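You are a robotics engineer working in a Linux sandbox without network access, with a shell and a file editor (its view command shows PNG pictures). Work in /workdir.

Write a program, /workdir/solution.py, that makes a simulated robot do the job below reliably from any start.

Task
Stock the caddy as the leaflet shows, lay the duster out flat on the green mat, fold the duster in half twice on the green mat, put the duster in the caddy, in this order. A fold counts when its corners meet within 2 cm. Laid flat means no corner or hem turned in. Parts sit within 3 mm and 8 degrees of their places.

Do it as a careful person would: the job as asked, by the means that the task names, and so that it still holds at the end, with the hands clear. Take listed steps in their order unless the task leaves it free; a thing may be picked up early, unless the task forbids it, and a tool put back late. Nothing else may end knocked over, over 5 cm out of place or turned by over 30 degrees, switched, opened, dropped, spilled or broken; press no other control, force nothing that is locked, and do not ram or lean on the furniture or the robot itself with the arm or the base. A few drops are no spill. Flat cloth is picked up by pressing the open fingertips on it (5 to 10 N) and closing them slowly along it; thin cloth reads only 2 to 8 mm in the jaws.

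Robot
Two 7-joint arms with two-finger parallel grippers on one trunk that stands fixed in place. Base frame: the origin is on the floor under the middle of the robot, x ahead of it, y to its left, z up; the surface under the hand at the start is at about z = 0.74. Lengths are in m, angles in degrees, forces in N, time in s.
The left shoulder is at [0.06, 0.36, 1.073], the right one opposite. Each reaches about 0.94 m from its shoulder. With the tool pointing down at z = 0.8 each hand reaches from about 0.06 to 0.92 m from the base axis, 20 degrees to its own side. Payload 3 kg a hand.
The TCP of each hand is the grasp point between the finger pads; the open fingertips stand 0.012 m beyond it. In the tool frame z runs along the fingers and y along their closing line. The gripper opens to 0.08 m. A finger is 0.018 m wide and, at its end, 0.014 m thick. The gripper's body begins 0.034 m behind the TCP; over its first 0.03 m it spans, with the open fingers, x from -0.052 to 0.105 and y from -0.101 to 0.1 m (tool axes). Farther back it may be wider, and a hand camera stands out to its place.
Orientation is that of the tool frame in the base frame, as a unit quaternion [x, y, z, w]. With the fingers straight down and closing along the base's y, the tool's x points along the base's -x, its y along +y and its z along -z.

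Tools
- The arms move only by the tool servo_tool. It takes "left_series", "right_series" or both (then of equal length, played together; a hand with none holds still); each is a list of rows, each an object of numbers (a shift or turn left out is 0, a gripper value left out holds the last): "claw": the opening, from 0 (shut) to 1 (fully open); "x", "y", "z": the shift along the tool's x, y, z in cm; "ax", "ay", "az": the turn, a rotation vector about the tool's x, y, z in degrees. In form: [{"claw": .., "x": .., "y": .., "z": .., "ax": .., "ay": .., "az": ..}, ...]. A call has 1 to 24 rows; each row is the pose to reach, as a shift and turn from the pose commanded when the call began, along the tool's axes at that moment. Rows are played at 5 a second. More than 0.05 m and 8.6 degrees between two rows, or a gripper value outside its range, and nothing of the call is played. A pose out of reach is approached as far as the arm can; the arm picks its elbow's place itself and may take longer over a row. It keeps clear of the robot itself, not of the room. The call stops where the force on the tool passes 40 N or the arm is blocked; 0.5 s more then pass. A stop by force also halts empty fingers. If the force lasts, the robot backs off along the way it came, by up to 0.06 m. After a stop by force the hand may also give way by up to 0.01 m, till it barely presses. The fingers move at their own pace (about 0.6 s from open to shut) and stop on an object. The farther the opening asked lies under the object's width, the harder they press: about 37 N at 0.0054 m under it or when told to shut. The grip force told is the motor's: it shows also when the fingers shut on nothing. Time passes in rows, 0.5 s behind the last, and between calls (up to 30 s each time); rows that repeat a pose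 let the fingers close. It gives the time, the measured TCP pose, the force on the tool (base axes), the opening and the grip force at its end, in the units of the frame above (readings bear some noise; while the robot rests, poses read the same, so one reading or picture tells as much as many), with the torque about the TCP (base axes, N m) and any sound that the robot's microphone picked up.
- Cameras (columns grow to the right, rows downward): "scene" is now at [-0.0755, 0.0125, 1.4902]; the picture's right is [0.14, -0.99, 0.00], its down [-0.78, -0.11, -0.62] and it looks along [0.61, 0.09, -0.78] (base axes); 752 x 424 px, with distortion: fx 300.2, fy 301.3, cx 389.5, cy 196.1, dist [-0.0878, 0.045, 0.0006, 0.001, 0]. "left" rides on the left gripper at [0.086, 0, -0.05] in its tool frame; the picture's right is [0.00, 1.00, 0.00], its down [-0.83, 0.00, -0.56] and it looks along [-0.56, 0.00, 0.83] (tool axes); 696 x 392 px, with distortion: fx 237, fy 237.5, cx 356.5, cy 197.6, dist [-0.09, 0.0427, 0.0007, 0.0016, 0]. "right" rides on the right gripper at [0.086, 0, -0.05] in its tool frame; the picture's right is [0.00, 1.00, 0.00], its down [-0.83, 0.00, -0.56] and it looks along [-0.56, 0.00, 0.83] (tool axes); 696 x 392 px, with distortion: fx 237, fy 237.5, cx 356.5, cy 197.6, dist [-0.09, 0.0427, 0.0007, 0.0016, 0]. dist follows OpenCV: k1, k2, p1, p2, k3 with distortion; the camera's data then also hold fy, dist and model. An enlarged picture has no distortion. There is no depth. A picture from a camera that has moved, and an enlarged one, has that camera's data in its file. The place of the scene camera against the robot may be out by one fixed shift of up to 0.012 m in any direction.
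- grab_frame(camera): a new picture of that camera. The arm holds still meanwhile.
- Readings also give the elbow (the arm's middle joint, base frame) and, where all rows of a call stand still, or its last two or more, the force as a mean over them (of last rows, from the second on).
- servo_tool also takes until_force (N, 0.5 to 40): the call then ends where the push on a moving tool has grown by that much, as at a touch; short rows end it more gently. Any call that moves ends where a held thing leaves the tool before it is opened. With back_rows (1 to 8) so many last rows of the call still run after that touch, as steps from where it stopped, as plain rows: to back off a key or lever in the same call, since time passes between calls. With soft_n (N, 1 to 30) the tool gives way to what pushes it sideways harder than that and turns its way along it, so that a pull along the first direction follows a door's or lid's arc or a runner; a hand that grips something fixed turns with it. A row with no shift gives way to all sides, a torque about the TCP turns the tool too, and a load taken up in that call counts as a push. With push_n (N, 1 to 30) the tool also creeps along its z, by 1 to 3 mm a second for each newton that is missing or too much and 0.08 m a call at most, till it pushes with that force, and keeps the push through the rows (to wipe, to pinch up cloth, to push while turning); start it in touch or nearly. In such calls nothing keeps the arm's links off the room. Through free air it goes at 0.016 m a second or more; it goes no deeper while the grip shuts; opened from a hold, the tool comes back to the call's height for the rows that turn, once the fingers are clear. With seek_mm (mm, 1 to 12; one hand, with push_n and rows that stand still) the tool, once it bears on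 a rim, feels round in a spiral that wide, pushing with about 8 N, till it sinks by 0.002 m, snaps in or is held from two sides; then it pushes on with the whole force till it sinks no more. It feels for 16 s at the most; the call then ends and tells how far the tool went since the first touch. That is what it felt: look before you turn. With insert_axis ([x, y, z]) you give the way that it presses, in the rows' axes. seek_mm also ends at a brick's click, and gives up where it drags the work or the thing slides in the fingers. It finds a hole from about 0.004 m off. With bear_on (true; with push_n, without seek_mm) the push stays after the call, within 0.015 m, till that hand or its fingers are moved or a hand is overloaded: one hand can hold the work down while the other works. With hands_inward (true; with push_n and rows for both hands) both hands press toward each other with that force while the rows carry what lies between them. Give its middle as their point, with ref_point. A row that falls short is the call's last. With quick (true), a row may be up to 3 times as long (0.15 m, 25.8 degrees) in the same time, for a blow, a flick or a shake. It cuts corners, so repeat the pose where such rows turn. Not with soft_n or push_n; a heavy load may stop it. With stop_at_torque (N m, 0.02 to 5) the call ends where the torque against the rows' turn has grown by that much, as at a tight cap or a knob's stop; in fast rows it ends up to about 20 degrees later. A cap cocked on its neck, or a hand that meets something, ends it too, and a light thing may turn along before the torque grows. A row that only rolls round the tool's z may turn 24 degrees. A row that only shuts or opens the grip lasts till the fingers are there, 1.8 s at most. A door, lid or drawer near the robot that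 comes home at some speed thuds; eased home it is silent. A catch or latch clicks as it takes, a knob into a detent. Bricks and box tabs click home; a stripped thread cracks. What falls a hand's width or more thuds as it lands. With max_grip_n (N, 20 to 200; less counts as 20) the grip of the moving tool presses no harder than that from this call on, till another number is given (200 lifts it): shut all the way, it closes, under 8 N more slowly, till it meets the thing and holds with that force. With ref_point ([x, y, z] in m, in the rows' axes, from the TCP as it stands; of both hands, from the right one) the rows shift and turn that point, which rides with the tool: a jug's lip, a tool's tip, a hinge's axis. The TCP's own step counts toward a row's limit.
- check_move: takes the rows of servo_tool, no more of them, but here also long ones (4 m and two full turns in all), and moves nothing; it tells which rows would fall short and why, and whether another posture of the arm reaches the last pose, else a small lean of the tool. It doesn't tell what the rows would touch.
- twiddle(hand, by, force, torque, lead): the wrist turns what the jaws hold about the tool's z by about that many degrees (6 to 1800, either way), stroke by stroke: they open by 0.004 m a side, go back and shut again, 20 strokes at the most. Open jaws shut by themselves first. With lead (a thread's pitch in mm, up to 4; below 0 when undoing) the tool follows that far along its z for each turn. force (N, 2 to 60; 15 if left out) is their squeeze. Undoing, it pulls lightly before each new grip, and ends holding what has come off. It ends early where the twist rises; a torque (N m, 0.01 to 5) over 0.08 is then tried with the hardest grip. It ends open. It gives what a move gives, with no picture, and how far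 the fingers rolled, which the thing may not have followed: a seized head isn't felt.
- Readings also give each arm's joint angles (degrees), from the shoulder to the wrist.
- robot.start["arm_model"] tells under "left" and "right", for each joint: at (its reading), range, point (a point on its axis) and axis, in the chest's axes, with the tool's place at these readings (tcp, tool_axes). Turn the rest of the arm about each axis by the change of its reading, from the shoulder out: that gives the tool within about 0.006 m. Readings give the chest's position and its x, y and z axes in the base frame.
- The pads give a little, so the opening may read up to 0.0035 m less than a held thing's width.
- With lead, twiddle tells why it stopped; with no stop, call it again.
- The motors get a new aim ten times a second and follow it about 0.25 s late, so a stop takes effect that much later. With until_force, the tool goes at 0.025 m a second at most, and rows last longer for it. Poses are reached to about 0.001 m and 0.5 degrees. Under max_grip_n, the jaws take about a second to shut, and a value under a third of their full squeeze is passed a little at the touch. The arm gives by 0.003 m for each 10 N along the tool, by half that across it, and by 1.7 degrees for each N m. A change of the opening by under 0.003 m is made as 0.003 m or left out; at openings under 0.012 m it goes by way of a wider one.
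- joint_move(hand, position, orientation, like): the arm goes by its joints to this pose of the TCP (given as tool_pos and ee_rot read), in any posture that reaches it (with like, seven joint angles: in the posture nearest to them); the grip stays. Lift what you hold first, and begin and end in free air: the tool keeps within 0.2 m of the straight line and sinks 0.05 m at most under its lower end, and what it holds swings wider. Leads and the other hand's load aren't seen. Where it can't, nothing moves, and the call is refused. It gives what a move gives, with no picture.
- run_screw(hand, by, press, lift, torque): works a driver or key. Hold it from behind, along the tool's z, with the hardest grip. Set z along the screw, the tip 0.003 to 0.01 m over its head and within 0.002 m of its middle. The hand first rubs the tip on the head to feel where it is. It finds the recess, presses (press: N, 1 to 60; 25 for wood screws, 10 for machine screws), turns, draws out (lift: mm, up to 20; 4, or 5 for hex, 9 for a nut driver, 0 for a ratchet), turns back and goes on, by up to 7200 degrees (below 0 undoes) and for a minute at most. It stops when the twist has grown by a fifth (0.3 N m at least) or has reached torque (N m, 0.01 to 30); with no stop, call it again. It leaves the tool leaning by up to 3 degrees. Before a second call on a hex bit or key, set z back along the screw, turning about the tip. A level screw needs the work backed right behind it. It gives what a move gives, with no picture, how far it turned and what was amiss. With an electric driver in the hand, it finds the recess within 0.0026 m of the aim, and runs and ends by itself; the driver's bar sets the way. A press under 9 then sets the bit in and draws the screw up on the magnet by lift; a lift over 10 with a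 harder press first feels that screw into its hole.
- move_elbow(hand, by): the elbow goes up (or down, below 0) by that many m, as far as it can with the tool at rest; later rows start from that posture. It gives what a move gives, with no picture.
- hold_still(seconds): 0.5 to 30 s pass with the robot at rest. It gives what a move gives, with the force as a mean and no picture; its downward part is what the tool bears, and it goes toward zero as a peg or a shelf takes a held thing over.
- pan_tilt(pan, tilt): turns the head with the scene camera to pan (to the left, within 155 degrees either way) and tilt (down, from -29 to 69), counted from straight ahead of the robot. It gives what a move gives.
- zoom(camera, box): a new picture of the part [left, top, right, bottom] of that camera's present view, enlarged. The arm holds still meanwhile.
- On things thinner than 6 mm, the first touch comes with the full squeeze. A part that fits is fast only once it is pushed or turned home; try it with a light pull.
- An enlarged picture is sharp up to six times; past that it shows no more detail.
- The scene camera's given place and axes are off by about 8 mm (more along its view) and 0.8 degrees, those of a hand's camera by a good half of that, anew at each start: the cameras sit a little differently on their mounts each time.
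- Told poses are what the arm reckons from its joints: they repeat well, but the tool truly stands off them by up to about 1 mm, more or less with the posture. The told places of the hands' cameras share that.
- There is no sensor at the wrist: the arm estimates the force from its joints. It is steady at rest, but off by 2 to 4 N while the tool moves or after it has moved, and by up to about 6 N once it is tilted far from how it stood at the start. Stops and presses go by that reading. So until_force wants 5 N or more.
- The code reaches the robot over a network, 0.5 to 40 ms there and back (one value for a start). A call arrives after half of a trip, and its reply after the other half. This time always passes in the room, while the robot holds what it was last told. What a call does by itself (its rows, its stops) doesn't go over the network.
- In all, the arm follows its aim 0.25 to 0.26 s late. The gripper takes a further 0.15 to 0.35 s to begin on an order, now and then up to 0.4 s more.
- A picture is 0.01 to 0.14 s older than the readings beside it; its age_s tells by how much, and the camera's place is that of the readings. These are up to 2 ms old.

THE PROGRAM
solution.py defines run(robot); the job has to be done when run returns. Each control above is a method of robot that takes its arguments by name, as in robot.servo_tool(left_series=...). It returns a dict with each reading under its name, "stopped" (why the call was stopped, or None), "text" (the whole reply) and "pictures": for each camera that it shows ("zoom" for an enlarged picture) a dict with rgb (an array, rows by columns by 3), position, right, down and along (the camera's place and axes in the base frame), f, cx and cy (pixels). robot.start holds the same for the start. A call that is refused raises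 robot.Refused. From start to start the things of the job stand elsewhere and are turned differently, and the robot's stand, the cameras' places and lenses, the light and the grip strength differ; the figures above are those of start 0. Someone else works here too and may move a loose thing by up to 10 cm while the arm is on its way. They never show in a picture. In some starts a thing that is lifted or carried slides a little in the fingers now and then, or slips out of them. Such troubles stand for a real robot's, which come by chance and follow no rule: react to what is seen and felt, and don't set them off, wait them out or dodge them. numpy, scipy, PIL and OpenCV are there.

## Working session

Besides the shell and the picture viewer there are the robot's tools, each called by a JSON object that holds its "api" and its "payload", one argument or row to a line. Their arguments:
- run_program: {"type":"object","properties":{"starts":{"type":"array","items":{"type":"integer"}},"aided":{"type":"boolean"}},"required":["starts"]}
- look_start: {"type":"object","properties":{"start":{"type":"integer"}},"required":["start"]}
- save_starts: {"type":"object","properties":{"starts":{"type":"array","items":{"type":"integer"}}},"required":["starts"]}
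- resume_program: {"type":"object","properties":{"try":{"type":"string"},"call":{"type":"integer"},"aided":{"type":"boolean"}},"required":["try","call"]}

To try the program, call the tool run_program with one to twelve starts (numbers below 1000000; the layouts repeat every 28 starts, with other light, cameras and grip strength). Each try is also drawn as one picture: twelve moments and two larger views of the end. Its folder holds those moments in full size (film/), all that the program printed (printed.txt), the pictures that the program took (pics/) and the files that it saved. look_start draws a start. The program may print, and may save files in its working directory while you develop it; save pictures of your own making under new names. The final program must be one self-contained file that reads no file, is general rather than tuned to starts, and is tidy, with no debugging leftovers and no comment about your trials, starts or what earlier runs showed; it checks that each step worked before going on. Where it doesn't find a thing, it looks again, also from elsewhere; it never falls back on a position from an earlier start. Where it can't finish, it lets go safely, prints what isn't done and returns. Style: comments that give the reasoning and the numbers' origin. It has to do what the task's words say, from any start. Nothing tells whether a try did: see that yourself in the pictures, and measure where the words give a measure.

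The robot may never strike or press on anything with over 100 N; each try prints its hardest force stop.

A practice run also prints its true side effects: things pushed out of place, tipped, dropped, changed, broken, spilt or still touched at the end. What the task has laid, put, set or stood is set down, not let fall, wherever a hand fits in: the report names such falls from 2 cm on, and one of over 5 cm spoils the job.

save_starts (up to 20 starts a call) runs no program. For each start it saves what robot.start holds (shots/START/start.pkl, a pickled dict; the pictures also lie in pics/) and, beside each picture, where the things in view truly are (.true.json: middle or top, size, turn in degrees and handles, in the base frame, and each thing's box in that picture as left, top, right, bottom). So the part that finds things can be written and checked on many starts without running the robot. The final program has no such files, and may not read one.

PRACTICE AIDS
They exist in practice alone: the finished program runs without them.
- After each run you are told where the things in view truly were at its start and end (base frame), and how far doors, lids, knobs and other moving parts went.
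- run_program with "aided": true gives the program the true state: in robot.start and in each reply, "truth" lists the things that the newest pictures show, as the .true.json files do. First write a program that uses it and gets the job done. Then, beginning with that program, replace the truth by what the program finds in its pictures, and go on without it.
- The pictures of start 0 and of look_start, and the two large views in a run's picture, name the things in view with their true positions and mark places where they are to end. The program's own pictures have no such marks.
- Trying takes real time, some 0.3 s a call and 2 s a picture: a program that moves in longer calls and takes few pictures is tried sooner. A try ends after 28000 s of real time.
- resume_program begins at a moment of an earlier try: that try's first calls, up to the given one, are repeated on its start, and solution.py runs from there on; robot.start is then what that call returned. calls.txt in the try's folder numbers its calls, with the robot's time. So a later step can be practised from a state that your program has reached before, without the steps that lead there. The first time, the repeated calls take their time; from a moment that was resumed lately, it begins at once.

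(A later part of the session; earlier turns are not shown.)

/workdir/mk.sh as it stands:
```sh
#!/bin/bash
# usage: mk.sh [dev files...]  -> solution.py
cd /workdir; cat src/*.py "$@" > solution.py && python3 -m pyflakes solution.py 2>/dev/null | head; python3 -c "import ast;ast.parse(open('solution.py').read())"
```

```bash
cd /workdir && cat src/00_head.py src/10_geometry.py src/20_camera.py src/30_arm.py
```

```text
"""Stock the guitar care caddy, then lay out, fold and stow the duster.

Everything is worked out in the table's frame: its origin lies on the table top under the middle
of the green mat, x points away from the robot, y towards the caddy and z up. Lengths are in m and
angles in degrees, except that joint angles are in radians.
"""
import itertools
import math
from collections import namedtuple

import cv2
import numpy as np
from scipy import ndimage
from scipy.optimize import least_squares
from scipy.spatial.transform import Rotation, Slerp

HANDS = ("left", "right")
UP = np.array([0.0, 0.0, 1.0])

# From the robot's description.
TABLE_HEIGHT = 0.74
FULL_OPENING = 0.08
TIP = 0.012                                   # the fingertips stand this far beyond the TCP
CAMERA = np.array([0.086, 0.0, -0.05])        # a hand's camera in the tool frame
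ROW_SHIFT, ROW_TURN, ROWS = 0.045, 7.8, 24    # a little under the limits of servo_tool

# Sizes of the things of the job, measured in close pictures and by touch.
MAT_HALF = np.array([0.16, 0.17])
MAT_TOP = 0.002
TABLE = np.array([[-0.18, -0.185], [0.47, 0.515]])   # its near right corner and its far left one
RIM = 0.03                                    # height of the caddy
FELT = 0.006                                  # height of the caddy's floor
CADDY_HALF = np.array([0.128, 0.105])
SIDE = 0.25                                   # the duster is a square


class Unfinished(Exception):
    """A step of the job can't be done."""


# Colours relative to the grey of the table under the same light.
WHITE, BLACK, GRAPHITE = (1.2, 1.15, 1.1), (0.27, 0.26, 0.26), (0.42, 0.42, 0.43)
YELLOW, BRASS, RED, BLUE = (1.1, 0.85, 0.28), (0.8, 0.63, 0.3), (0.8, 0.3, 0.27), (0.33, 0.5, 0.8)
BLACK_TOP, WHITE_TOP = (BLACK, (0.48, 0.48, 0.48)), (WHITE, (1.6, 1.55, 1.5))
RED_TOP, BLUE_TOP = (RED, (1.3, 0.68, 0.64)), (BLUE, (0.6, 0.85, 1.25))
BORE = (0.19, 0.11, 0.03), (0.2, 0.17, 0.11), (0.6, 0.6, 0.6)

# The parts in the leaflet's order, which fills the row of holes from left to right. `hole` is the
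# place along that row, `grip` the TCP's height over the part's foot, `top` the colours of its upper
# end, and `sections` its body and cap as (from height, to height, half width, colour).
Part = namedtuple("Part", "name hole grip square top sections")
PARTS = [
    Part("guitar polish bottle", 0.0820, 0.063, False, BLACK_TOP, [(0, 0.063, 0.016, WHITE), (0.0713, 0.090, 0.0098, BLACK)]),
    Part("fret oil bottle", 0.0408, 0.052, False, BLACK_TOP, [(0, 0.052, 0.013, YELLOW), (0.0584, 0.074, 0.008, BLACK)]),
    Part("string wax stick", 0.0064, 0.058, False, RED_TOP, [(0, 0.068, 0.009, RED)]),
    Part("soundhole humidifier", -0.0253, 0.060, True, BLUE_TOP, [(0, 0.074, 0.0105, BLUE)]),
    Part("brass slide", -0.0600, 0.052, False, BORE, [(0, 0.060, 0.012, BRASS)]),
    Part("graphite tube", -0.0917, 0.056, False, WHITE_TOP, [(0, 0.038, 0.0075, GRAPHITE), (0.0426, 0.054, 0.0047, WHITE)]),
]
HOLE_ROW = 0.100                              # from the caddy's middle towards its far end
PLAY = 0.001                                  # a hole is this much wider than its part, each side


def girth(part):
    """Half the part's width."""
    return part.sections[0][2]


def stature(part):
    return part.sections[-1][1]

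# ---------------------------------------------------------------------------------- geometry

def unit(v):
    return np.asarray(v, float) / np.linalg.norm(v)


def length(v):
    return float(np.linalg.norm(v))


def at(xy, z):
    return np.array([xy[0], xy[1], z], float)


def way(degrees):
    return np.array([math.cos(math.radians(degrees)), math.sin(math.radians(degrees))])


def heading(v):
    return math.degrees(math.atan2(v[1], v[0]))


def leftward(v):
    return np.array([-v[1], v[0]])


def wrap(degrees, period=360):
    return (degrees + period / 2) % period - period / 2


def spin(degrees, axis=UP):
    return Rotation.from_rotvec(np.radians(degrees) * unit(axis)).as_matrix()


def angle_between(a, b):
    return math.degrees(Rotation.from_matrix(a.T @ b).magnitude())


def downward(side, lean=0.0):
    """Tool axes with the fingers down and the camera towards the heading `side`.

    `lean` tips the fingers towards the camera's side. It turns about the closing line, so both
    fingers stay level and can still grip an upright thing or press on the mat together."""
    return spin(side) @ spin(-lean, [0, 1, 0]) @ np.diag([1.0, -1.0, -1.0])


class Solid:
    """A box, or a cylinder along its third axis, that the arms keep clear of."""

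    def __init__(self, centre, half, axes=np.eye(3), rod=False):
        self.centre, self.half, self.axes, self.rod = np.array(centre), np.array(half), axes, rod

    def distance(self, points):
        local = np.abs((points - self.centre) @ self.axes)
        if self.rod:
            local[..., 0] = local[..., 1] = np.hypot(local[..., 0], local[..., 1])
        out = local - self.half
        if self.rod:
            out = out[..., 1:]
        return np.linalg.norm(np.maximum(out, 0), axis=-1) + np.minimum(out.max(-1), 0)


def block(x, y, top):
    """The box that stands on the table between these x and these y."""
    return Solid([np.mean(x), np.mean(y), top / 2], [np.ptp(x) / 2, np.ptp(y) / 2, top / 2])


# ----------------------------------------------------------------------------------- cameras

class View:
    """A picture with its camera's place and axes (right, down, along) and the table's grey in it."""

    def __init__(self, camera, picture, position, axes, grey, opening):
        self.camera, self.picture, self.position, self.axes, self.grey = camera, picture, position, axes, grey
        self.rgb = np.asarray(picture["rgb"], np.float32)
        self.focal = np.array([picture["f"], picture.get("fy", picture["f"])])
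        self.middle = np.array([picture["cx"], picture["cy"]])
        self.dist = picture.get("dist", [0.0] * 5)
        self.shades = np.log(cv2.GaussianBlur(self.rgb, (0, 0), 0.6) / np.float32(grey) + 0.08)
        self.likenesses = {}
        self.opening = opening

    def pixels(self, points):
        """Where the points show in the picture, and whether they do."""
        local = (np.asarray(points) - self.position) @ self.axes
        depth = np.maximum(local[..., 2], 1e-3)
        x, y = local[..., 0] / depth, local[..., 1] / depth
        k1, k2, p1, p2 = self.dist[:4]
        r2 = x * x + y * y
        k = 1 + k1 * r2 + k2 * r2 * r2
        uv = np.stack([x * k + 2 * p1 * x * y + p2 * (r2 + 2 * x * x),
                       y * k + p1 * (r2 + 2 * y * y) + 2 * p2 * x * y], -1) * self.focal + self.middle
        seen = (local[..., 2] > 0.02) & (uv >= 0).all(-1) & (uv <= np.array(self.rgb.shape[1::-1]) - 1).all(-1)
        if self.camera in HANDS:
            # The fingers, 0.105 from the camera, begin 17 degrees below its axis, and the body at 37.
            seen &= y < np.where(np.abs(x) < self.opening / 2 / 0.105, math.tan(math.radians(36)), math.tan(math.radians(15.5)))
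        return uv, seen

    def colours(self, points, image=None):
        """The colours at these points (or the values of another image of the same size)."""
        image = self.rgb if image is None else image
        uv, seen = self.pixels(points)
        layers = image.reshape(image.shape[:2] + (-1,))
        values = np.stack([ndimage.map_coordinates(layers[..., i], [uv[..., 1], uv[..., 0]], order=1, mode="nearest")
                           for i in range(layers.shape[2])], -1)
        return (values if image.ndim == 3 else values[..., 0]), seen

    def likeness(self, colour):
        """From 0 to 1 for each pixel. Shade changes brightness far more than hue, so hue counts more."""
        if colour not in self.likenesses:
            off = self.shades - np.log(np.float32(colour) + 0.08)
            light = off.mean(-1)
            hue = np.linalg.norm(off - light[..., None], axis=-1)
            coloured = np.ptp(colour) > 0.2 * max(colour)
            self.likenesses[colour] = 1 / (1 + (light / (0.55 if coloured else 0.35)) ** 4 + (hue / (0.22 if coloured else 0.1)) ** 4)
        return self.likenesses[colour]


def level_grid(centre, half, z, step):
    """Points on a level plane; rows run along x and columns along y."""
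    half = np.broadcast_to(half, 2)
    x, y = (centre[i] + np.arange(-round(half[i] / step), round(half[i] / step) + 1) * step for i in (0, 1))
    return np.stack(np.broadcast_arrays(x[:, None], y[None, :], z), -1).astype(float)


def blobs(mask):
    """The connected parts of a mask, largest first."""
    labels, count = ndimage.label(mask)
    order = np.argsort(-np.bincount(labels.ravel(), minlength=count + 1)[1:])
    return (labels == i + 1 for i in order)


def edge_offsets(view, points, normals, reach, signal, contrast, run=0.003):
    """How far along its normal from each point `signal` of the colour falls; NaN where it doesn't.

    The profile is averaged over `run` either way along the edge, against the grain of the picture."""
    steps = np.linspace(-reach, reach, 41)
    along = np.cross(normals, UP)[:, None, None] * np.linspace(-run, run, 5)[None, None, :, None]
    rgb, seen = view.colours(points[:, None, None] + normals[:, None, None] * steps[None, :, None, None] + along)
    profiles = signal(rgb).mean(2)
    offsets = np.full(len(points), np.nan)
    for i, profile in enumerate(profiles):
        inside, outside = np.median(profile[:7]), np.median(profile[-7:])
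        level = profile - (inside + outside) / 2
        falls = np.flatnonzero((level[:-1] > 0) & (level[1:] <= 0))
        if seen[i].all() and inside - outside > contrast and len(falls) == 1:
            j = falls[0]
            offsets[i] = steps[j] + (steps[1] - steps[0]) * level[j] / (level[j] - level[j + 1])
    return offsets


def greenness(rgb):
    """High on the mat, and about nil on all that borders on it: grey table, wood, floor, duster."""
    return np.maximum(0, 2 * rgb[..., 1] - rgb[..., 0] - np.maximum(rgb[..., 0], rgb[..., 2]))


def soften(misses):
    """Residuals whose squares grow ever more slowly beyond 1, so that stray points count little."""
    return np.sign(misses) * np.sqrt(np.log1p(misses ** 2))


# -------------------------------------------------------------------------------------- arms

def hand_points(opening):
    """Points on the outside of the gripper in the tool frame, close enough to meet a thin tube.

    The body is 0.064 thick; only its plug and the camera stand out to the told limits."""
    body = itertools.product(np.linspace(-0.032, 0.032, 6), np.linspace(-0.101, 0.101, 17), [-0.034])
    shoulders = itertools.product([-0.032, 0.032], np.linspace(-0.101, 0.101, 5), [-0.1])
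    plug = itertools.product([-0.052], [-0.03, 0.0, 0.03], [-0.045, -0.1])
    camera = itertools.product([0.05, 0.065, 0.08, 0.093, 0.105], [-0.024, -0.008, 0.008, 0.024], [-0.034])
    profile = [(0, TIP), (0.007, TIP), (0.014, TIP), (0.014, -0.004), (0.021, -0.015), (0.028, -0.025)]
    fingers = [(x, s * (opening / 2 + y), z) for x in (-0.009, 0, 0.009) for s in (-1, 1) for y, z in profile]
    return np.array([*body, *shoulders, *plug, *camera, (0.112, 0, -0.07), *fingers])


class Arm:
    """Kinematics of one arm from robot.start["arm_model"], for many postures at once."""

    # Balls that fill the hand and the wrist: x, y, z in the tool frame, and the radius.
    HAND_BALLS = np.array([[0, 0, -0.012, 0.026], [0.086, 0, -0.055, 0.028], [-0.035, 0, -0.075, 0.02]]
                          + [[0, y, -0.066, 0.036] for y in (-0.07, -0.035, 0, 0.035, 0.07)]
                          + [[0, 0, -0.13, 0.05], [0, 0, -0.185, 0.055], [0, 0, -0.24, 0.055]])
    RADII = np.r_[HAND_BALLS[:, 3], 0.075, 0.07, 0.065, 0.065, 0.08, 0.07, 0.07, 0.08]

    def __init__(self, model, origin, axes):
        self.zero = np.radians(model["at"])
        self.low, self.high = np.radians(model["range"]).T
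        self.points = np.array(model["point"]) @ axes.T + origin
        self.axes = np.array([unit(axes @ a) for a in model["axis"]])
        self.tcp = axes @ model["tcp"] + origin
        self.tool = Rotation.from_matrix(axes @ np.transpose(model["tool_axes"])).as_matrix()
        self.shoulder = self.points[0]

    def forward(self, q):
        """TCP, tool axes, and the point and axis of each joint."""
        turn, shift = np.tile(np.eye(3), (len(q), 1, 1)), np.zeros((len(q), 3))
        points, axes = np.zeros((2, len(q), 7, 3))
        for i in range(7):
            points[:, i], axes[:, i] = turn @ self.points[i] + shift, turn @ self.axes[i]
            cross, by = np.cross(np.eye(3), self.axes[i]), (q[:, i] - self.zero[i])[:, None, None]
            turn = turn @ (np.eye(3) + np.sin(by) * cross + (1 - np.cos(by)) * (cross @ cross))
            shift = points[:, i] - turn @ self.points[i]
        return turn @ self.tcp + shift, turn @ self.tool, points, axes

    def guess(self, p, R):
        """The elbow-up posture, swung towards p and rolled towards R."""
        q = np.tile(np.radians([0.0, 15, 0, 125, 0, 40, 0]), (len(p), 1))
        tcp, tool, _, axes = (a[0] for a in self.forward(q[:1]))
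        out = p - self.shoulder
        swing = wrap(np.degrees(np.arctan2(out[:, 1], out[:, 0])) - heading(tcp - self.shoulder))
        roll = np.degrees(np.arctan2(R[:, 1, 1], R[:, 0, 1])) - heading(tool[:, 1]) - swing
        middle = np.degrees(self.low[6] + self.high[6]) / 2
        q[:, 0] = np.radians(swing * np.sign(axes[0, 2]))
        q[:, 6] = np.radians(middle + wrap(roll * np.sign(axes[6, 2]) - middle))
        return q

    def solve(self, p, R, q, steps=12):
        """Postures near q that bring the tool to p and R, and by how much they miss.

        Damped least squares; the spare freedom keeps the elbow upright, as the robot does."""
        for _ in range(steps):
            q = np.clip(q, self.low, self.high)
            tcp, tool, points, axes = self.forward(q)
            miss = np.c_[p - tcp, 0.3 * Rotation.from_matrix(R @ tool.transpose(0, 2, 1)).as_rotvec()]
            J = np.concatenate([np.cross(axes, tcp[:, None] - points), 0.3 * axes], 2).transpose(0, 2, 1)
            wish = -0.3 * q * [0, 0, 1, 0, 0, 0, 0]
            step = np.linalg.solve(J @ J.transpose(0, 2, 1) + 3e-4 * np.eye(6), miss[..., None] - J @ wish[..., None])
            step = (J.transpose(0, 2, 1) @ step)[..., 0] + wish
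            q = q + step / np.maximum(1, np.abs(step).max(1) / 0.4)[:, None]
        return np.clip(q, self.low, self.high), np.linalg.norm(miss, axis=1)

    def strain(self, q):
        """0 in the free range; 1 for each joint at its limit or for an elbow all but straight."""
        low = np.where(np.arange(7) == 3, np.radians(30), self.low)
        room = np.degrees(np.minimum(q - low, self.high - q)) / [15, 15, 15, 9, 15, 15, 20]
        return (np.maximum(0, 1 - room) ** 2).sum(-1)

    def balls(self, q):
        """Centres of the balls that fill the arm, from the fingers up to the shoulder."""
        tcp, tool, points, _ = self.forward(q)
        shoulder, upper, elbow, wrist = points[:, 0], points[:, 2], points[:, 3], points[:, 5]
        links = [wrist + (elbow - wrist) * f for f in (0, 0.25, 0.5, 0.75, 1)]
        links += [shoulder + (upper - shoulder) * f for f in (0.8, 0.4, 0)]
        return np.concatenate([tcp[:, None] + self.HAND_BALLS[:, :3] @ tool.transpose(0, 2, 1), np.stack(links, 1)], 1)


def arms_apart(balls, others):
    """The gap between two arms for each pair of postures."""
    gaps = np.linalg.norm(balls[:, :, None] - others[:, None], axis=-1) - Arm.RADII[:, None] - Arm.RADII
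    return gaps.min((1, 2))


def other(hand):
    return HANDS[hand == "left"]


class Rig:
    """The robot as seen from the table: readings, pictures, planning and moves."""

    def __init__(self, robot):
        self.robot, self.last = robot, robot.start
        self.mounts = {hand: np.zeros(6) for hand in HANDS}   # each camera's shift and turn off its told place
        self.greys = {camera: np.full(3, 140.0) for camera in HANDS + ("scene",)}
        self.loads = {hand: np.zeros((0, 3)) for hand in HANDS}   # points of what a hand holds, in its frame
        self.solids = {}
        self.set_frame(np.array([0, 0, TABLE_HEIGHT]), np.eye(3))

    def set_frame(self, origin, axes):
        self.origin, self.axes = origin, axes
        start = self.robot.start
        chest = axes.T @ (start["chest position"] - origin), axes.T @ np.transpose(start["chest axes"])
        self.arms = {hand: Arm(start["arm_model"][hand], *chest) for hand in HANDS}

    def shift_frame(self, shift, turn):
        self.set_frame(self.origin + self.axes @ shift, self.axes @ spin(turn))

    def call(self, name, **arguments):
        try:
            reply = getattr(self.robot, name)(**arguments)
        except self.robot.Refused as refusal:
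            return {"stopped": "refused: %s" % refusal}
        if "left_tool_pos" in reply:
            self.last = reply
        return reply

    # Readings and pictures.

    def pose(self, hand):
        return (self.axes.T @ (self.last[hand + "_tool_pos"] - self.origin),
                self.axes.T @ Rotation.from_quat(self.last[hand + "_ee_rot"]).as_matrix())

    def joints(self, hand):
        return np.radians(self.last[hand + "_joint angles"])[None]

    def opening(self, hand):
        return self.last[hand + "_width"]

    def force(self, hand):
        return self.axes.T @ self.last[hand + "_ft_force"]

    def view(self, camera, picture):
        position = self.axes.T @ (picture["position"] - self.origin)
        axes = self.axes.T @ np.stack([picture[k] for k in ("right", "down", "along")], 1)
        if camera in HANDS:
            mount = self.mounts[camera]
            position, axes = position + axes @ mount[:3], axes @ Rotation.from_rotvec(mount[3:]).as_matrix()
        return View(camera, picture, position, axes, self.greys[camera], self.opening(camera) if camera in HANDS else 0)

    def look(self, camera):
        return self.view(camera, self.call("grab_frame", camera=camera)["pictures"][camera])

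    def zoom(self, view, points):
        """An enlargement of the part of `view` that holds these points."""
        uv = view.pixels(np.reshape(points, (-1, 3)))[0]
        size = np.array(view.rgb.shape[1::-1])
        low = np.clip(uv.min(0), 0, size - 20)
        box = np.r_[low, np.clip(uv.max(0), low + 20, size)]
        return self.view(view.camera, self.call("zoom", camera=view.camera, box=box.tolist())["pictures"]["zoom"])

    # Planning.

    def clearance(self, hand, q, opening, ignore=()):
        """For each posture, the smallest gap between this arm and the things in the room."""
        arm = self.arms[hand]
        tcp, tool = arm.forward(q)[:2]
        points = tcp[:, None] + np.r_[hand_points(opening), self.loads[hand]] @ tool.transpose(0, 2, 1)
        balls = arm.balls(q)[:, 8:-3]
        gap = np.full(len(q), 0.1)
        for name, solid in self.solids.items():
            if name not in ignore:
                gap = np.minimum(gap, (solid.distance(balls) - arm.RADII[8:-3]).min(1))
                near = solid.distance(tcp) < 0.2
                gap[near] = np.minimum(gap[near], solid.distance(points[near]).min(1))
        return gap

    def weigh(self, hand, paths, opening=FULL_OPENING, ignore=(), start=None):
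        """Cost and postures of each path (a list of poses); a cost over 10 rules a path out.

        The cost rises to 5.5 as joints near their limits, and to 10 as a gap shrinks from 25 mm to nil."""
        arm = self.arms[hand]
        P, R = (np.array([[pose[i] for pose in path] for path in paths]) for i in (0, 1))
        q = arm.guess(P[:, 0], R[:, 0]) if start is None else np.repeat(start, len(P), 0)
        postures, cost = [], np.zeros(len(P))
        for k in range(P.shape[1]):
            q, miss = arm.solve(P[:, k], R[:, k], q, 12 if k else 25)
            tight = np.maximum(0, 1 - self.clearance(hand, q, opening, ignore) / 0.025)
            cost = np.maximum(cost, 5.5 * np.tanh(1.3 * arm.strain(q)) + 3000 * np.maximum(0, miss - 0.001) + 10 * tight ** 2)
            postures.append(q)
        return cost, np.stack(postures, 1)

    def effort(self, hand, q):
        """A small cost for how far the joints have to go to these postures."""
        return 0.2 * np.abs(q - self.joints(hand)).max(-1)

    # Moves.

    def play(self, tracks, **options):
        """Send rows of (position, axes, opening or None) for one hand or both; None unless stopped."""
        for first in range(0, max(map(len, tracks.values())), ROWS):
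            series = {}
            for hand, track in tracks.items():
                p0, R0 = self.pose(hand)
                if length(track[first][0] - p0) > 0.049 or angle_between(track[first][1], R0) > 8.4:
                    return "the %s arm has fallen short" % hand
                series[hand + "_series"] = rows = []
                for p, R, opening in track[first:first + ROWS]:
                    step = np.r_[100 * R0.T @ (p - p0), Rotation.from_matrix(R0.T @ R).as_rotvec(degrees=True)]
                    rows.append(dict(zip(("x", "y", "z", "ax", "ay", "az"), step.tolist())))
                    if opening is not None:
                        rows[-1]["claw"] = float(np.clip(opening / FULL_OPENING, 0, 1))
            stopped = self.call("servo_tool", **series, **options)["stopped"]
            if stopped:
                return stopped
        return None

    def glide(self, paths, speed=0.2, opening=None, ease=2, rest=0, **options):
        """Go through the poses of each hand's path in step, gathering speed over `ease` rows."""
        paths = {hand: [self.pose(hand)] + list(path) for hand, path in paths.items()}
        spans = np.max([[max(length(b[0] - a[0]) / min(speed / 5, ROW_SHIFT), angle_between(a[1], b[1]) / ROW_TURN, 1e-3)
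                         for a, b in zip(path, path[1:])] for path in paths.values()], 0)
        marks = np.r_[0, np.cumsum(spans)]
        count = math.ceil(marks[-1]) + 2 * (ease - 1)
        pace = np.minimum(ease, np.minimum(np.arange(1, count + 1), np.arange(count, 0, -1)))
        times = np.minimum(np.cumsum(pace) / pace.sum(), 1) * marks[-1]
        times = np.r_[times, [marks[-1]] * rest]
        tracks = {}
        for hand, path in paths.items():
            positions = np.stack([np.interp(times, marks, [p[i] for p, _ in path]) for i in range(3)], 1)
            axes = Slerp(marks, Rotation.from_matrix([R for _, R in path]))(times).as_matrix()
            tracks[hand] = [(p, R, opening) for p, R in zip(positions, axes)]
        return self.play(tracks, **options)

    def route(self, hand, goal, posture, floor=0.0, opening=FULL_OPENING):
        """Poses that lead to the goal over everything in the way, and their smallest gap.

        The hand rises, crosses as the joints would (which keeps the wrist's roll in range and the
        hand off its own shoulder) and comes down. The lowest crossing with room to spare is taken;
        if there is none, as along the wall, the hand is drawn in towards its shoulder on the way."""
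        arm, (p, R), best = self.arms[hand], self.pose(hand), None
        others = self.arms[other(hand)].balls(self.joints(other(hand)))
        for pull, height in itertools.product((0, 0.08, 0.16), floor + np.array([0, 0.03, 0.06, 0.1, 0.14, 0.19, 0.24, 0.3, 0.36])):
            ends = np.array([at(p, max(p[2], height)), at(goal[0], max(goal[0][2], height))])
            q = arm.solve(ends, np.array([R, goal[1]]), np.r_[self.joints(hand), posture[None]])[0]
            share = np.linspace(0, 1, 13)[:, None]
            q = q[0] + (q[1] - q[0]) * share
            tcp, tool = arm.forward(q)[:2]
            tcp += pull * np.minimum(1, 4 * np.minimum(share, 1 - share)) * unit(arm.shoulder - ends.mean(0))
            tcp[:, 2] = ends[0, 2] + (ends[1, 2] - ends[0, 2]) * share[:, 0]
            q, miss = arm.solve(tcp, tool, q, 6)
            gaps = np.minimum(self.clearance(hand, q, opening), arms_apart(arm.balls(q), others))
            gap = (gaps - 3 * miss).min()
            if best is None or gap > best[1] + 0.003:
                best = list(zip(tcp, tool)) + [goal], gap
            if gap > 0.025:
                break
        return best

    def travel(self, hand, goal, posture=None, floor=0.0, opening=None, speed=0.22, alone=True):
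        """Bring the tool to the goal through free air. The other arm makes way: at once if this one
        is to work alone, and else if it has to."""
        if posture is None:
            posture = self.weigh(hand, [[goal]])[1][0, 0]
        for attempt in range(3):
            span = max(self.opening(hand), opening or 0)
            path, gap = self.route(hand, goal, posture, floor, span)
            if (alone or gap < 0.015 or attempt) and not self.parked(other(hand)) and not len(self.loads[other(hand)]):
                self.park(other(hand))
                path = self.route(hand, goal, posture, floor, span)[0]
            if "left the tool" in (self.glide({hand: path}, speed, opening) or ""):
                return False
            if self.reached(hand, goal):
                return True
        return False

    def reached(self, hand, goal, within=0.005):
        p, R = self.pose(hand)
        return length(p - goal[0]) < within and angle_between(R, goal[1]) < 3

    def parking(self, hand):
        """A pose out to the arm's own side, higher than the leaflets, the tallest things about, and
        far enough out for the upper arm to lean forward: upright, the shoulder's joints may swap roles."""
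        swing = heading(self.axes[0]) + (60 if hand == "left" else -60)
        return at(self.arms[hand].shoulder[:2] + 0.62 * way(swing), 0.32), downward(swing + 180)

    def parked(self, hand):
        return length(self.pose(hand)[0] - self.parking(hand)[0]) < 0.03

    def park(self, hand):
        goal = self.parking(hand)
        for attempt in range(3):
            if self.parked(hand):
                break
            if attempt:
                # The robot stalls an arm that is too near the other one, till the hands part.
                (p, R), (q, S) = self.pose(hand), self.pose(other(hand))
                away = at(0.04 * unit((p - q)[:2]), 0.02)
                self.glide({hand: [(p + away, R)], other(hand): [(q + away * [-1, -1, 1], S)]}, 0.1)
            posture = self.weigh(hand, [[goal]])[1][0, 0]
            self.glide({hand: self.route(hand, goal, posture, opening=self.opening(hand))[0]}, 0.22)
            self.straighten(hand, 0.6)

    def straighten(self, hand, within):
        """Set the elbow upright again, as the plans have it, if it has wandered and there is room."""
        q = self.joints(hand)
        upright = self.weigh(hand, [[self.pose(hand)]])[1][0]
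        between = q + (upright - q) * np.linspace(0, 1, 9)[:, None]
        if np.abs(upright - q).max() > within and self.clearance(hand, between, self.opening(hand)).min() > 0.04:
            self.call("joint_move", hand=hand, position=self.last[hand + "_tool_pos"], orientation=self.last[hand + "_ee_rot"],
                      like=np.degrees(upright[0]).tolist())

    def set_opening(self, hands, opening, rows=4):
        """The fingers begin up to 0.75 s late, so the pose is repeated till they are there."""
        rows = [{"claw": float(opening / FULL_OPENING)}] * rows
        return self.call("servo_tool", **{hand + "_series": rows for hand in hands})["stopped"]


def vantage(target, distance, side, lean):
    """The tool's pose from which its camera has the target in the middle of its free field.

    That field runs from the picture's top (-6 degrees off the tool's z) to the fingers (50)."""
    R = downward(side, lean)
    sight = R @ [-math.sin(math.radians(22)), 0, math.cos(math.radians(22))]
    return np.asarray(target) - distance * sight - R @ CAMERA, R


def look_from(rig, hands, target, distance, sides=range(0, 360, 15), leans=(22, 10, 0), opening=None):
    """Look at the target from the first of the leans that comes easily to one of these hands."""
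    options = []
    for hand in hands:
        poses = [vantage(target, distance, side, lean) for lean in leans for side in sides]
        cost, q = rig.weigh(hand, [[pose] for pose in poses])
        cost += rig.effort(hand, q[:, 0]) + 0.8 * np.repeat(np.arange(len(leans)), len(sides))
        i = np.argmin(cost)
        options.append((cost[i], hand, poses[i], q[i, 0]))
    _, hand, pose, posture = min(options, key=lambda option: option[0])
    rig.park(other(hand))
    rig.travel(hand, pose, posture, opening=opening)
    return rig.look(hand)
```

```bash
cd /workdir && cat dev/dbg.py dev/k0.py dev/kc.py dev/k9.py; rm -rf ctr/*; ./mk.sh dev/dbg.py dev/k0.py dev/kc.py dev/k9.py
```

```text
# ======================================================================= development only
import pickle, time
np.set_printoptions(precision=4, suppress=True, linewidth=200)
LOG = open("log.txt", "w", buffering=1)
T0 = time.time()
def log(*a): print(*a, file=LOG)
_call = Rig.call
def call(self, name, **k):
    r = _call(self, name, **k)
    self.n = getattr(self, "n", 0) + 1
    if r.get("truth"): self.truth = r["truth"]
    if r.get("stopped") or "short" in r.get("text", ""):
        log("   call", self.n, name, "|", " ".join(l for l in r.get("text", r["stopped"]).split("\n") if not l.startswith(("left_", "right_", "t:", "chest", "head", "left joints", "right joints", "stops so")))[:150], [(h, (self.pose(h)[0] * 1000).round().tolist(), self.force(h).round().tolist()) for h in HANDS if h + "_series" in k])
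    return r
Rig.call = call
VIEWS = []
_view = Rig.view
def view(self, camera, picture):
    v = _view(self, camera, picture)
    VIEWS.append(dict(camera=camera, picture=picture, origin=self.origin.copy(), axes=self.axes.copy(), mounts=dict(self.mounts), grey=self.greys[camera],
                      truth=getattr(self, "truth", None), last={k: x for k, x in self.last.items() if k not in ("pictures", "truth", "text")}, tag=getattr(self, "tag", "")))
    return v
Rig.view = view
def dump(): pickle.dump(VIEWS, open("views.pkl", "wb"))
def thing(rig, n):
    for t in getattr(rig, "truth", None) or []:
        if t["name"] == n: return t
def T(rig, p): return (np.array(p) - rig.origin) @ rig.axes
def corners(rig): return T(rig, thing(rig, "duster")["own_corners"])
def gaps(rig, tag):
    t = thing(rig, "duster")
    if t is None: return log(tag, "no truth")
    K = corners(rig); log(tag, "open", t["lies_open"], "top %.3f" % (t["top_z"] - .74), (K * 1000).round().astype(int).tolist(), "gaps", [int(1000 * length(K[i] - K[j])) for i in range(4) for j in range(i)])
def state(rig, h, tag=""):
    L = rig.last; log(tag, "t", L["t"], "real %.0f" % (time.time() - T0), h, rig.pose(h)[0], "F", rig.force(h).round(1), "w", L[h + "_width"], "g", L[h + "_grip_force"], "q", L[h + "_joint angles"])
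def resumed(robot, start):
    s0 = pickle.load(open("/workdir/shots/%d/start.pkl" % (start % 28), "rb"))
    if "arm_model" not in robot.start:
        r = robot.hold_still(seconds=0.5)
        class Wrap:
            def __getattr__(s, n): return getattr(robot, n)
        w = Wrap(); w.start = dict(r, arm_model=s0["arm_model"], pictures=s0["pictures"]); return w
    return robot
# cloth-only development: the caddy is not stocked, but the planner treats it as stocked
SHOTS = []
def tile(im, tag):
    s = min(300 / im.shape[1], 300 / im.shape[0]); im = cv2.resize(im, None, fx=s, fy=s, interpolation=cv2.INTER_AREA)
    cv2.putText(im, tag, (3, 14), 0, .45, (0, 0, 0), 3); cv2.putText(im, tag, (3, 14), 0, .45, (0, 255, 255), 1); SHOTS.append(im)
    cv2.imwrite("t%02d.jpg" % len(SHOTS), im); return im
def marks(im, P, col, r=2, text=None):
    for k, p in enumerate(P):
        u = (int((0.25 - (p[1] - CEN[1]) ) * 600), int((0.25 - (p[0] - CEN[0])) * 600)); cv2.circle(im, u, r, col, -1 if r < 4 else 1)
        if text: cv2.putText(im, str(k), (u[0] + 4, u[1] - 3), 0, .4, col, 1)
CEN = [0.06, 0.0]
_shape_in = shape_in
LAST = {}
def shape_in(view, *a):
    LAST["view"] = view; return _shape_in(view, *a)
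_look = Duster.look
def look(self, expected):
    rig = self.rig; rig.tag = "top"; s = _look(self, expected); rig.tag = ""; VIEWS[-1]["held"] = self.held
    CEN[:] = [0.05, 0.0] if s.middle[1] < 0.2 and s.middle[0] < 0.2 else s.middle
    rgb, seen = LAST["view"].colours(level_grid(CEN, 0.25, 0.004, 1 / 600)); im = np.ascontiguousarray((rgb * seen[..., None]).astype(np.uint8)[::-1, ::-1, ::-1])
    t = thing(rig, "duster"); LAST["K"] = corners(rig) if t else None
    if t: marks(im, corners(rig), (255, 0, 0), 2, True)
    log("%6.1f" % rig.last["t"], "call", rig.n, "LOOK area %.3f" % (s.area / SIDE ** 2), "mid", (s.middle * 1000).round(), "sides", (s.lengths * 1000).round(), "short", (s.shortfalls * 1000).round(), "real %.0f" % (time.time() - T0))
    gaps(rig, "        truth")
    LAST["im"] = tile(im, "%d c%d a%.2f o%s" % (len(SHOTS) + 1, rig.n, s.area / SIDE ** 2, t and t["lies_open"])); return s
Duster.look = look
_take = Duster.take
def take(self, grips, hands):
    for g, (h, _, _) in zip(grips, hands): marks(LAST["im"], [g.point], (0, 0, 255) if h == "right" else (0, 255, 0), 5)
    cv2.imwrite("t%02d.jpg" % len(SHOTS), LAST["im"])
    r = _take(self, grips, hands); rig = self.rig
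    log("%6.1f" % rig.last["t"], "call", rig.n, "take", r, [(h, (g.point * 1000).round().tolist(), "slide" if g.slide else "tip", round(rig.opening(h) * 1000, 1)) for g, (h, _, _) in zip(grips, hands)]); return r
Duster.take = take
_pl = Duster.plan_lay
def pl(self, grips, outcome, span):
    t = time.process_time(); r = _pl(self, grips, outcome, span)
    if r[0] < 1e9 or len(grips) == 2: log("        plan", len(grips), "span %.3f->%.3f" % (length(grips[0].point - grips[-1].point), span), "KITE" if outcome is KITE else "TRI" if outcome is TRIANGLE else "SQUARE", "cost %.1f" % r[0], r[1] and (r[1][0], r[1][2].round(3).tolist(), round(float(r[1][3]), 1)), "cpu %.1f" % (time.process_time() - t))
    return r
Duster.plan_lay = pl
_pf = Duster.plan_fold
def pf(self, *a):
    r = _pf(self, *a); log("        plan fold cost %.1f" % r[0], [(h, (path[0][0][:2]*1000).round().tolist(), (path[-1][0][:2]*1000).round().tolist()) for h, path, _ in r[2]]); return r
Duster.plan_fold = pf
_lg = Duster.let_go
def lg(self, strokes, *a):
    log("        let go", "span %.3f" % length(self.rig.pose("left")[0] - self.rig.pose("right")[0]) if len(strokes) == 2 else "", [(h, round(self.rig.opening(h) * 1000, 1), (self.rig.pose(h)[0] * 1000).round().tolist()) for h in strokes]); return _lg(self, strokes, *a)
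Duster.let_go = lg
_pinch = Duster.pinch
def pinch(self, hand, grip, low):
    r = _pinch(self, hand, grip, low); rig = self.rig
    log("        pinch", hand, r, "w %.1f z %.1f" % (1000 * rig.opening(hand), 1000 * rig.pose(hand)[0][2]), "F", rig.force(hand).round(), "open %.0f" % (1000 * grip.opening)); return r
Duster.pinch = pinch
def cloth_setup(robot):
    rig = Rig(robot); find_table(rig)
    hand = min(HANDS, key=lambda h: length(rig.arms[h].shoulder[:2] - [0.05, 0.33])); rig.park(other(hand))
    views = calibrate(rig, hand, True); log("fine", rig.origin, heading(rig.axes[:, 0]), rig.mounts[hand])
    s = Stocking(rig, hand); s.seated = list(PARTS); s.set_caddy(caddy_in(views) or Caddy([0.01, 0.306], 0)); v = look_from(rig, [hand], [0.15, 0.3, 0], 0.42); lf = leaflet_in(views + [v]); log("leaflet", lf and lf.centre); rig.solids["leaflet"] = lf or rig.solids["leaflet"]
    rig.solids["unseen"] = block([0.15, 0.47], [0.2, 0.56], 0.1)
    rig.park(hand); calibrate(rig, other(hand), False); log("second", rig.mounts[other(hand)])
    pickle.dump(dict(origin=rig.origin, axes=rig.axes, mounts=rig.mounts, greys=rig.greys, caddy=(s.caddy.middle, s.caddy.turn), leaflet=vars(rig.solids['leaflet']), hand=hand, start={k: v for k, v in robot.start.items() if k != "pictures"}), open("setup.pkl", "wb"))
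    return rig, s
def cloth_resume(robot, run):
    d = pickle.load(open("/workdir/runs/%s/setup.pkl" % run, "rb")); r = robot.hold_still(seconds=0.5)
    class Wrap:
        def __getattr__(s, n): return getattr(robot, n)
    w = Wrap(); w.start = dict(r, arm_model=d["start"]["arm_model"]); rig = Rig(w); rig.n = 1
    rig.set_frame(d["origin"], d["axes"]); rig.mounts, rig.greys = d["mounts"], d["greys"]; keep_out(rig)
    s = Stocking(rig, d["hand"]); s.seated = list(PARTS); s.set_caddy(Caddy(*d["caddy"])); rig.solids["unseen"] = block([0.15, 0.47], [0.2, 0.56], 0.1)
    rig.solids["leaflet"] = Solid(**d["leaflet"]); pickle.dump(d, open("setup.pkl", "wb"))
    return rig, s

_c3 = Rig.call
def c3(self, name, **k):
    r = _c3(self, name, **k)
    if "meet the other arm" in r.get("text", ""): log("        model gap %.3f" % arms_apart(*(self.arms[h].balls(self.joints(h)) for h in HANDS))[0], [((self.pose(h)[0] * 1000).round().tolist(), self.last[h + "_joint angles"]) for h in HANDS])
    return r
Rig.call = c3
_tips = Shape.tips
def tips(self, held):
    out = _tips(self, held); K = LAST.get("K")
    if K is not None: log("        tips", [((t.point * 1000).round().astype(int).tolist(), round(float(t.chance), 2), "c%d:%d" % (np.argmin(np.linalg.norm(K[:, :2] - t.point, axis=1)), 1000 * np.linalg.norm(K[:, :2] - t.point, axis=1).min())) for t in sorted(out, key=lambda t: -t.chance)[:5]])
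    return out
Shape.tips = tips
CL = []
def closeup(rig, hand, tag, wide=0.05):
    v = rig.look(hand); p, R = rig.pose(hand)
    z = rig.zoom(v, [p + R @ [x, y, h] for x in (-0.03, 0.03) for y in (-wide, wide) for h in (-0.012, 0.016)])
    im = np.ascontiguousarray(z.rgb.astype(np.uint8)[:, :, ::-1]); im = cv2.resize(im, (400, 260), interpolation=cv2.INTER_AREA)
    cv2.putText(im, tag, (3, 14), 0, .45, (0, 0, 0), 3); cv2.putText(im, tag, (3, 14), 0, .45, (0, 255, 255), 1); CL.append(im); cv2.imwrite("c%02d.jpg" % len(CL), im)
def both(rig, tag, hands=HANDS):
    for h in hands: closeup(rig, h, h[0] + " " + tag + " w%.1f z%.1f" % (1000 * rig.opening(h), 1000 * rig.pose(h)[0][2]))
    gaps(rig, "   " + tag + " " + str([(rig.pose(h)[0] * 1000).round().astype(int).tolist() for h in hands]))
def far_grips(d, hold=HOLD, inset=INSET, tilt=1.5):
    shape = d.shape; sides = shape.sides(); k = int(np.argmax([(shape.corners[i] + shape.corners[i - 3])[0] for i in range(4)])); along = unit(sides[k])
    return [hem_grip(shape.nearest(shape.corners[i] + sign * inset * along), leftward(along), hold, tilt) for i, sign in ((k, 1), (k - 3, -1))]
import os
def variant():
    for i in range(1000):
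        try: os.mkdir("/workdir/ctr/%d" % i); return i
        except FileExistsError: pass
_sm = Duster.smooth
def sm(self, k):
    log("        smooth", k, (self.shape.corners[k] * 1000).round()); return _sm(self, k)
Duster.smooth = sm
_tk = Duster.take
def tk(self, grips, hands):
    r = _tk(self, grips, hands)
    if r and grips[0].slide:
        for h, _, _ in hands: closeup(self.rig, h, "%d %s w%.1f" % (len(SHOTS), h, 1000 * self.rig.opening(h)), 0.05)
        gaps(self.rig, "        pinched")
    return r
Duster.take = tk
def run(robot):
    try:
        lines = open("/workdir/dev/variants.txt").read().strip().split("\n"); V = variant() % len(lines); log("VARIANT", V, lines[V]); TUNE.update(eval("dict(%s)" % lines[V]))
        rig, s = cloth_setup(robot); d = Duster(rig, s); d.look([0.28, -0.02]); hems = 0
        for _ in range(8):
            hems = hems + 1 if d.shape.area > 0.75 * SIDE ** 2 else 0
            d.spread()
            if hems and not d.misses and d.shape.area > 0.96 * SIDE ** 2: break
        else: raise Unfinished("not flat")
        log("FLAT", rig.n)
        if d.fold_first() or d.fold_first():
            log("FOLD1", rig.n, d.folds[0])
            if d.fold_second() or d.fold_second():
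                log("FOLD2", rig.n, d.folds[1]); d.stow(); log("STOWED", rig.n)
    except Unfinished as e: log("UNFINISHED", e); print(e)
    finally: dump(); log("real %.0f" % (time.time() - T0))
```

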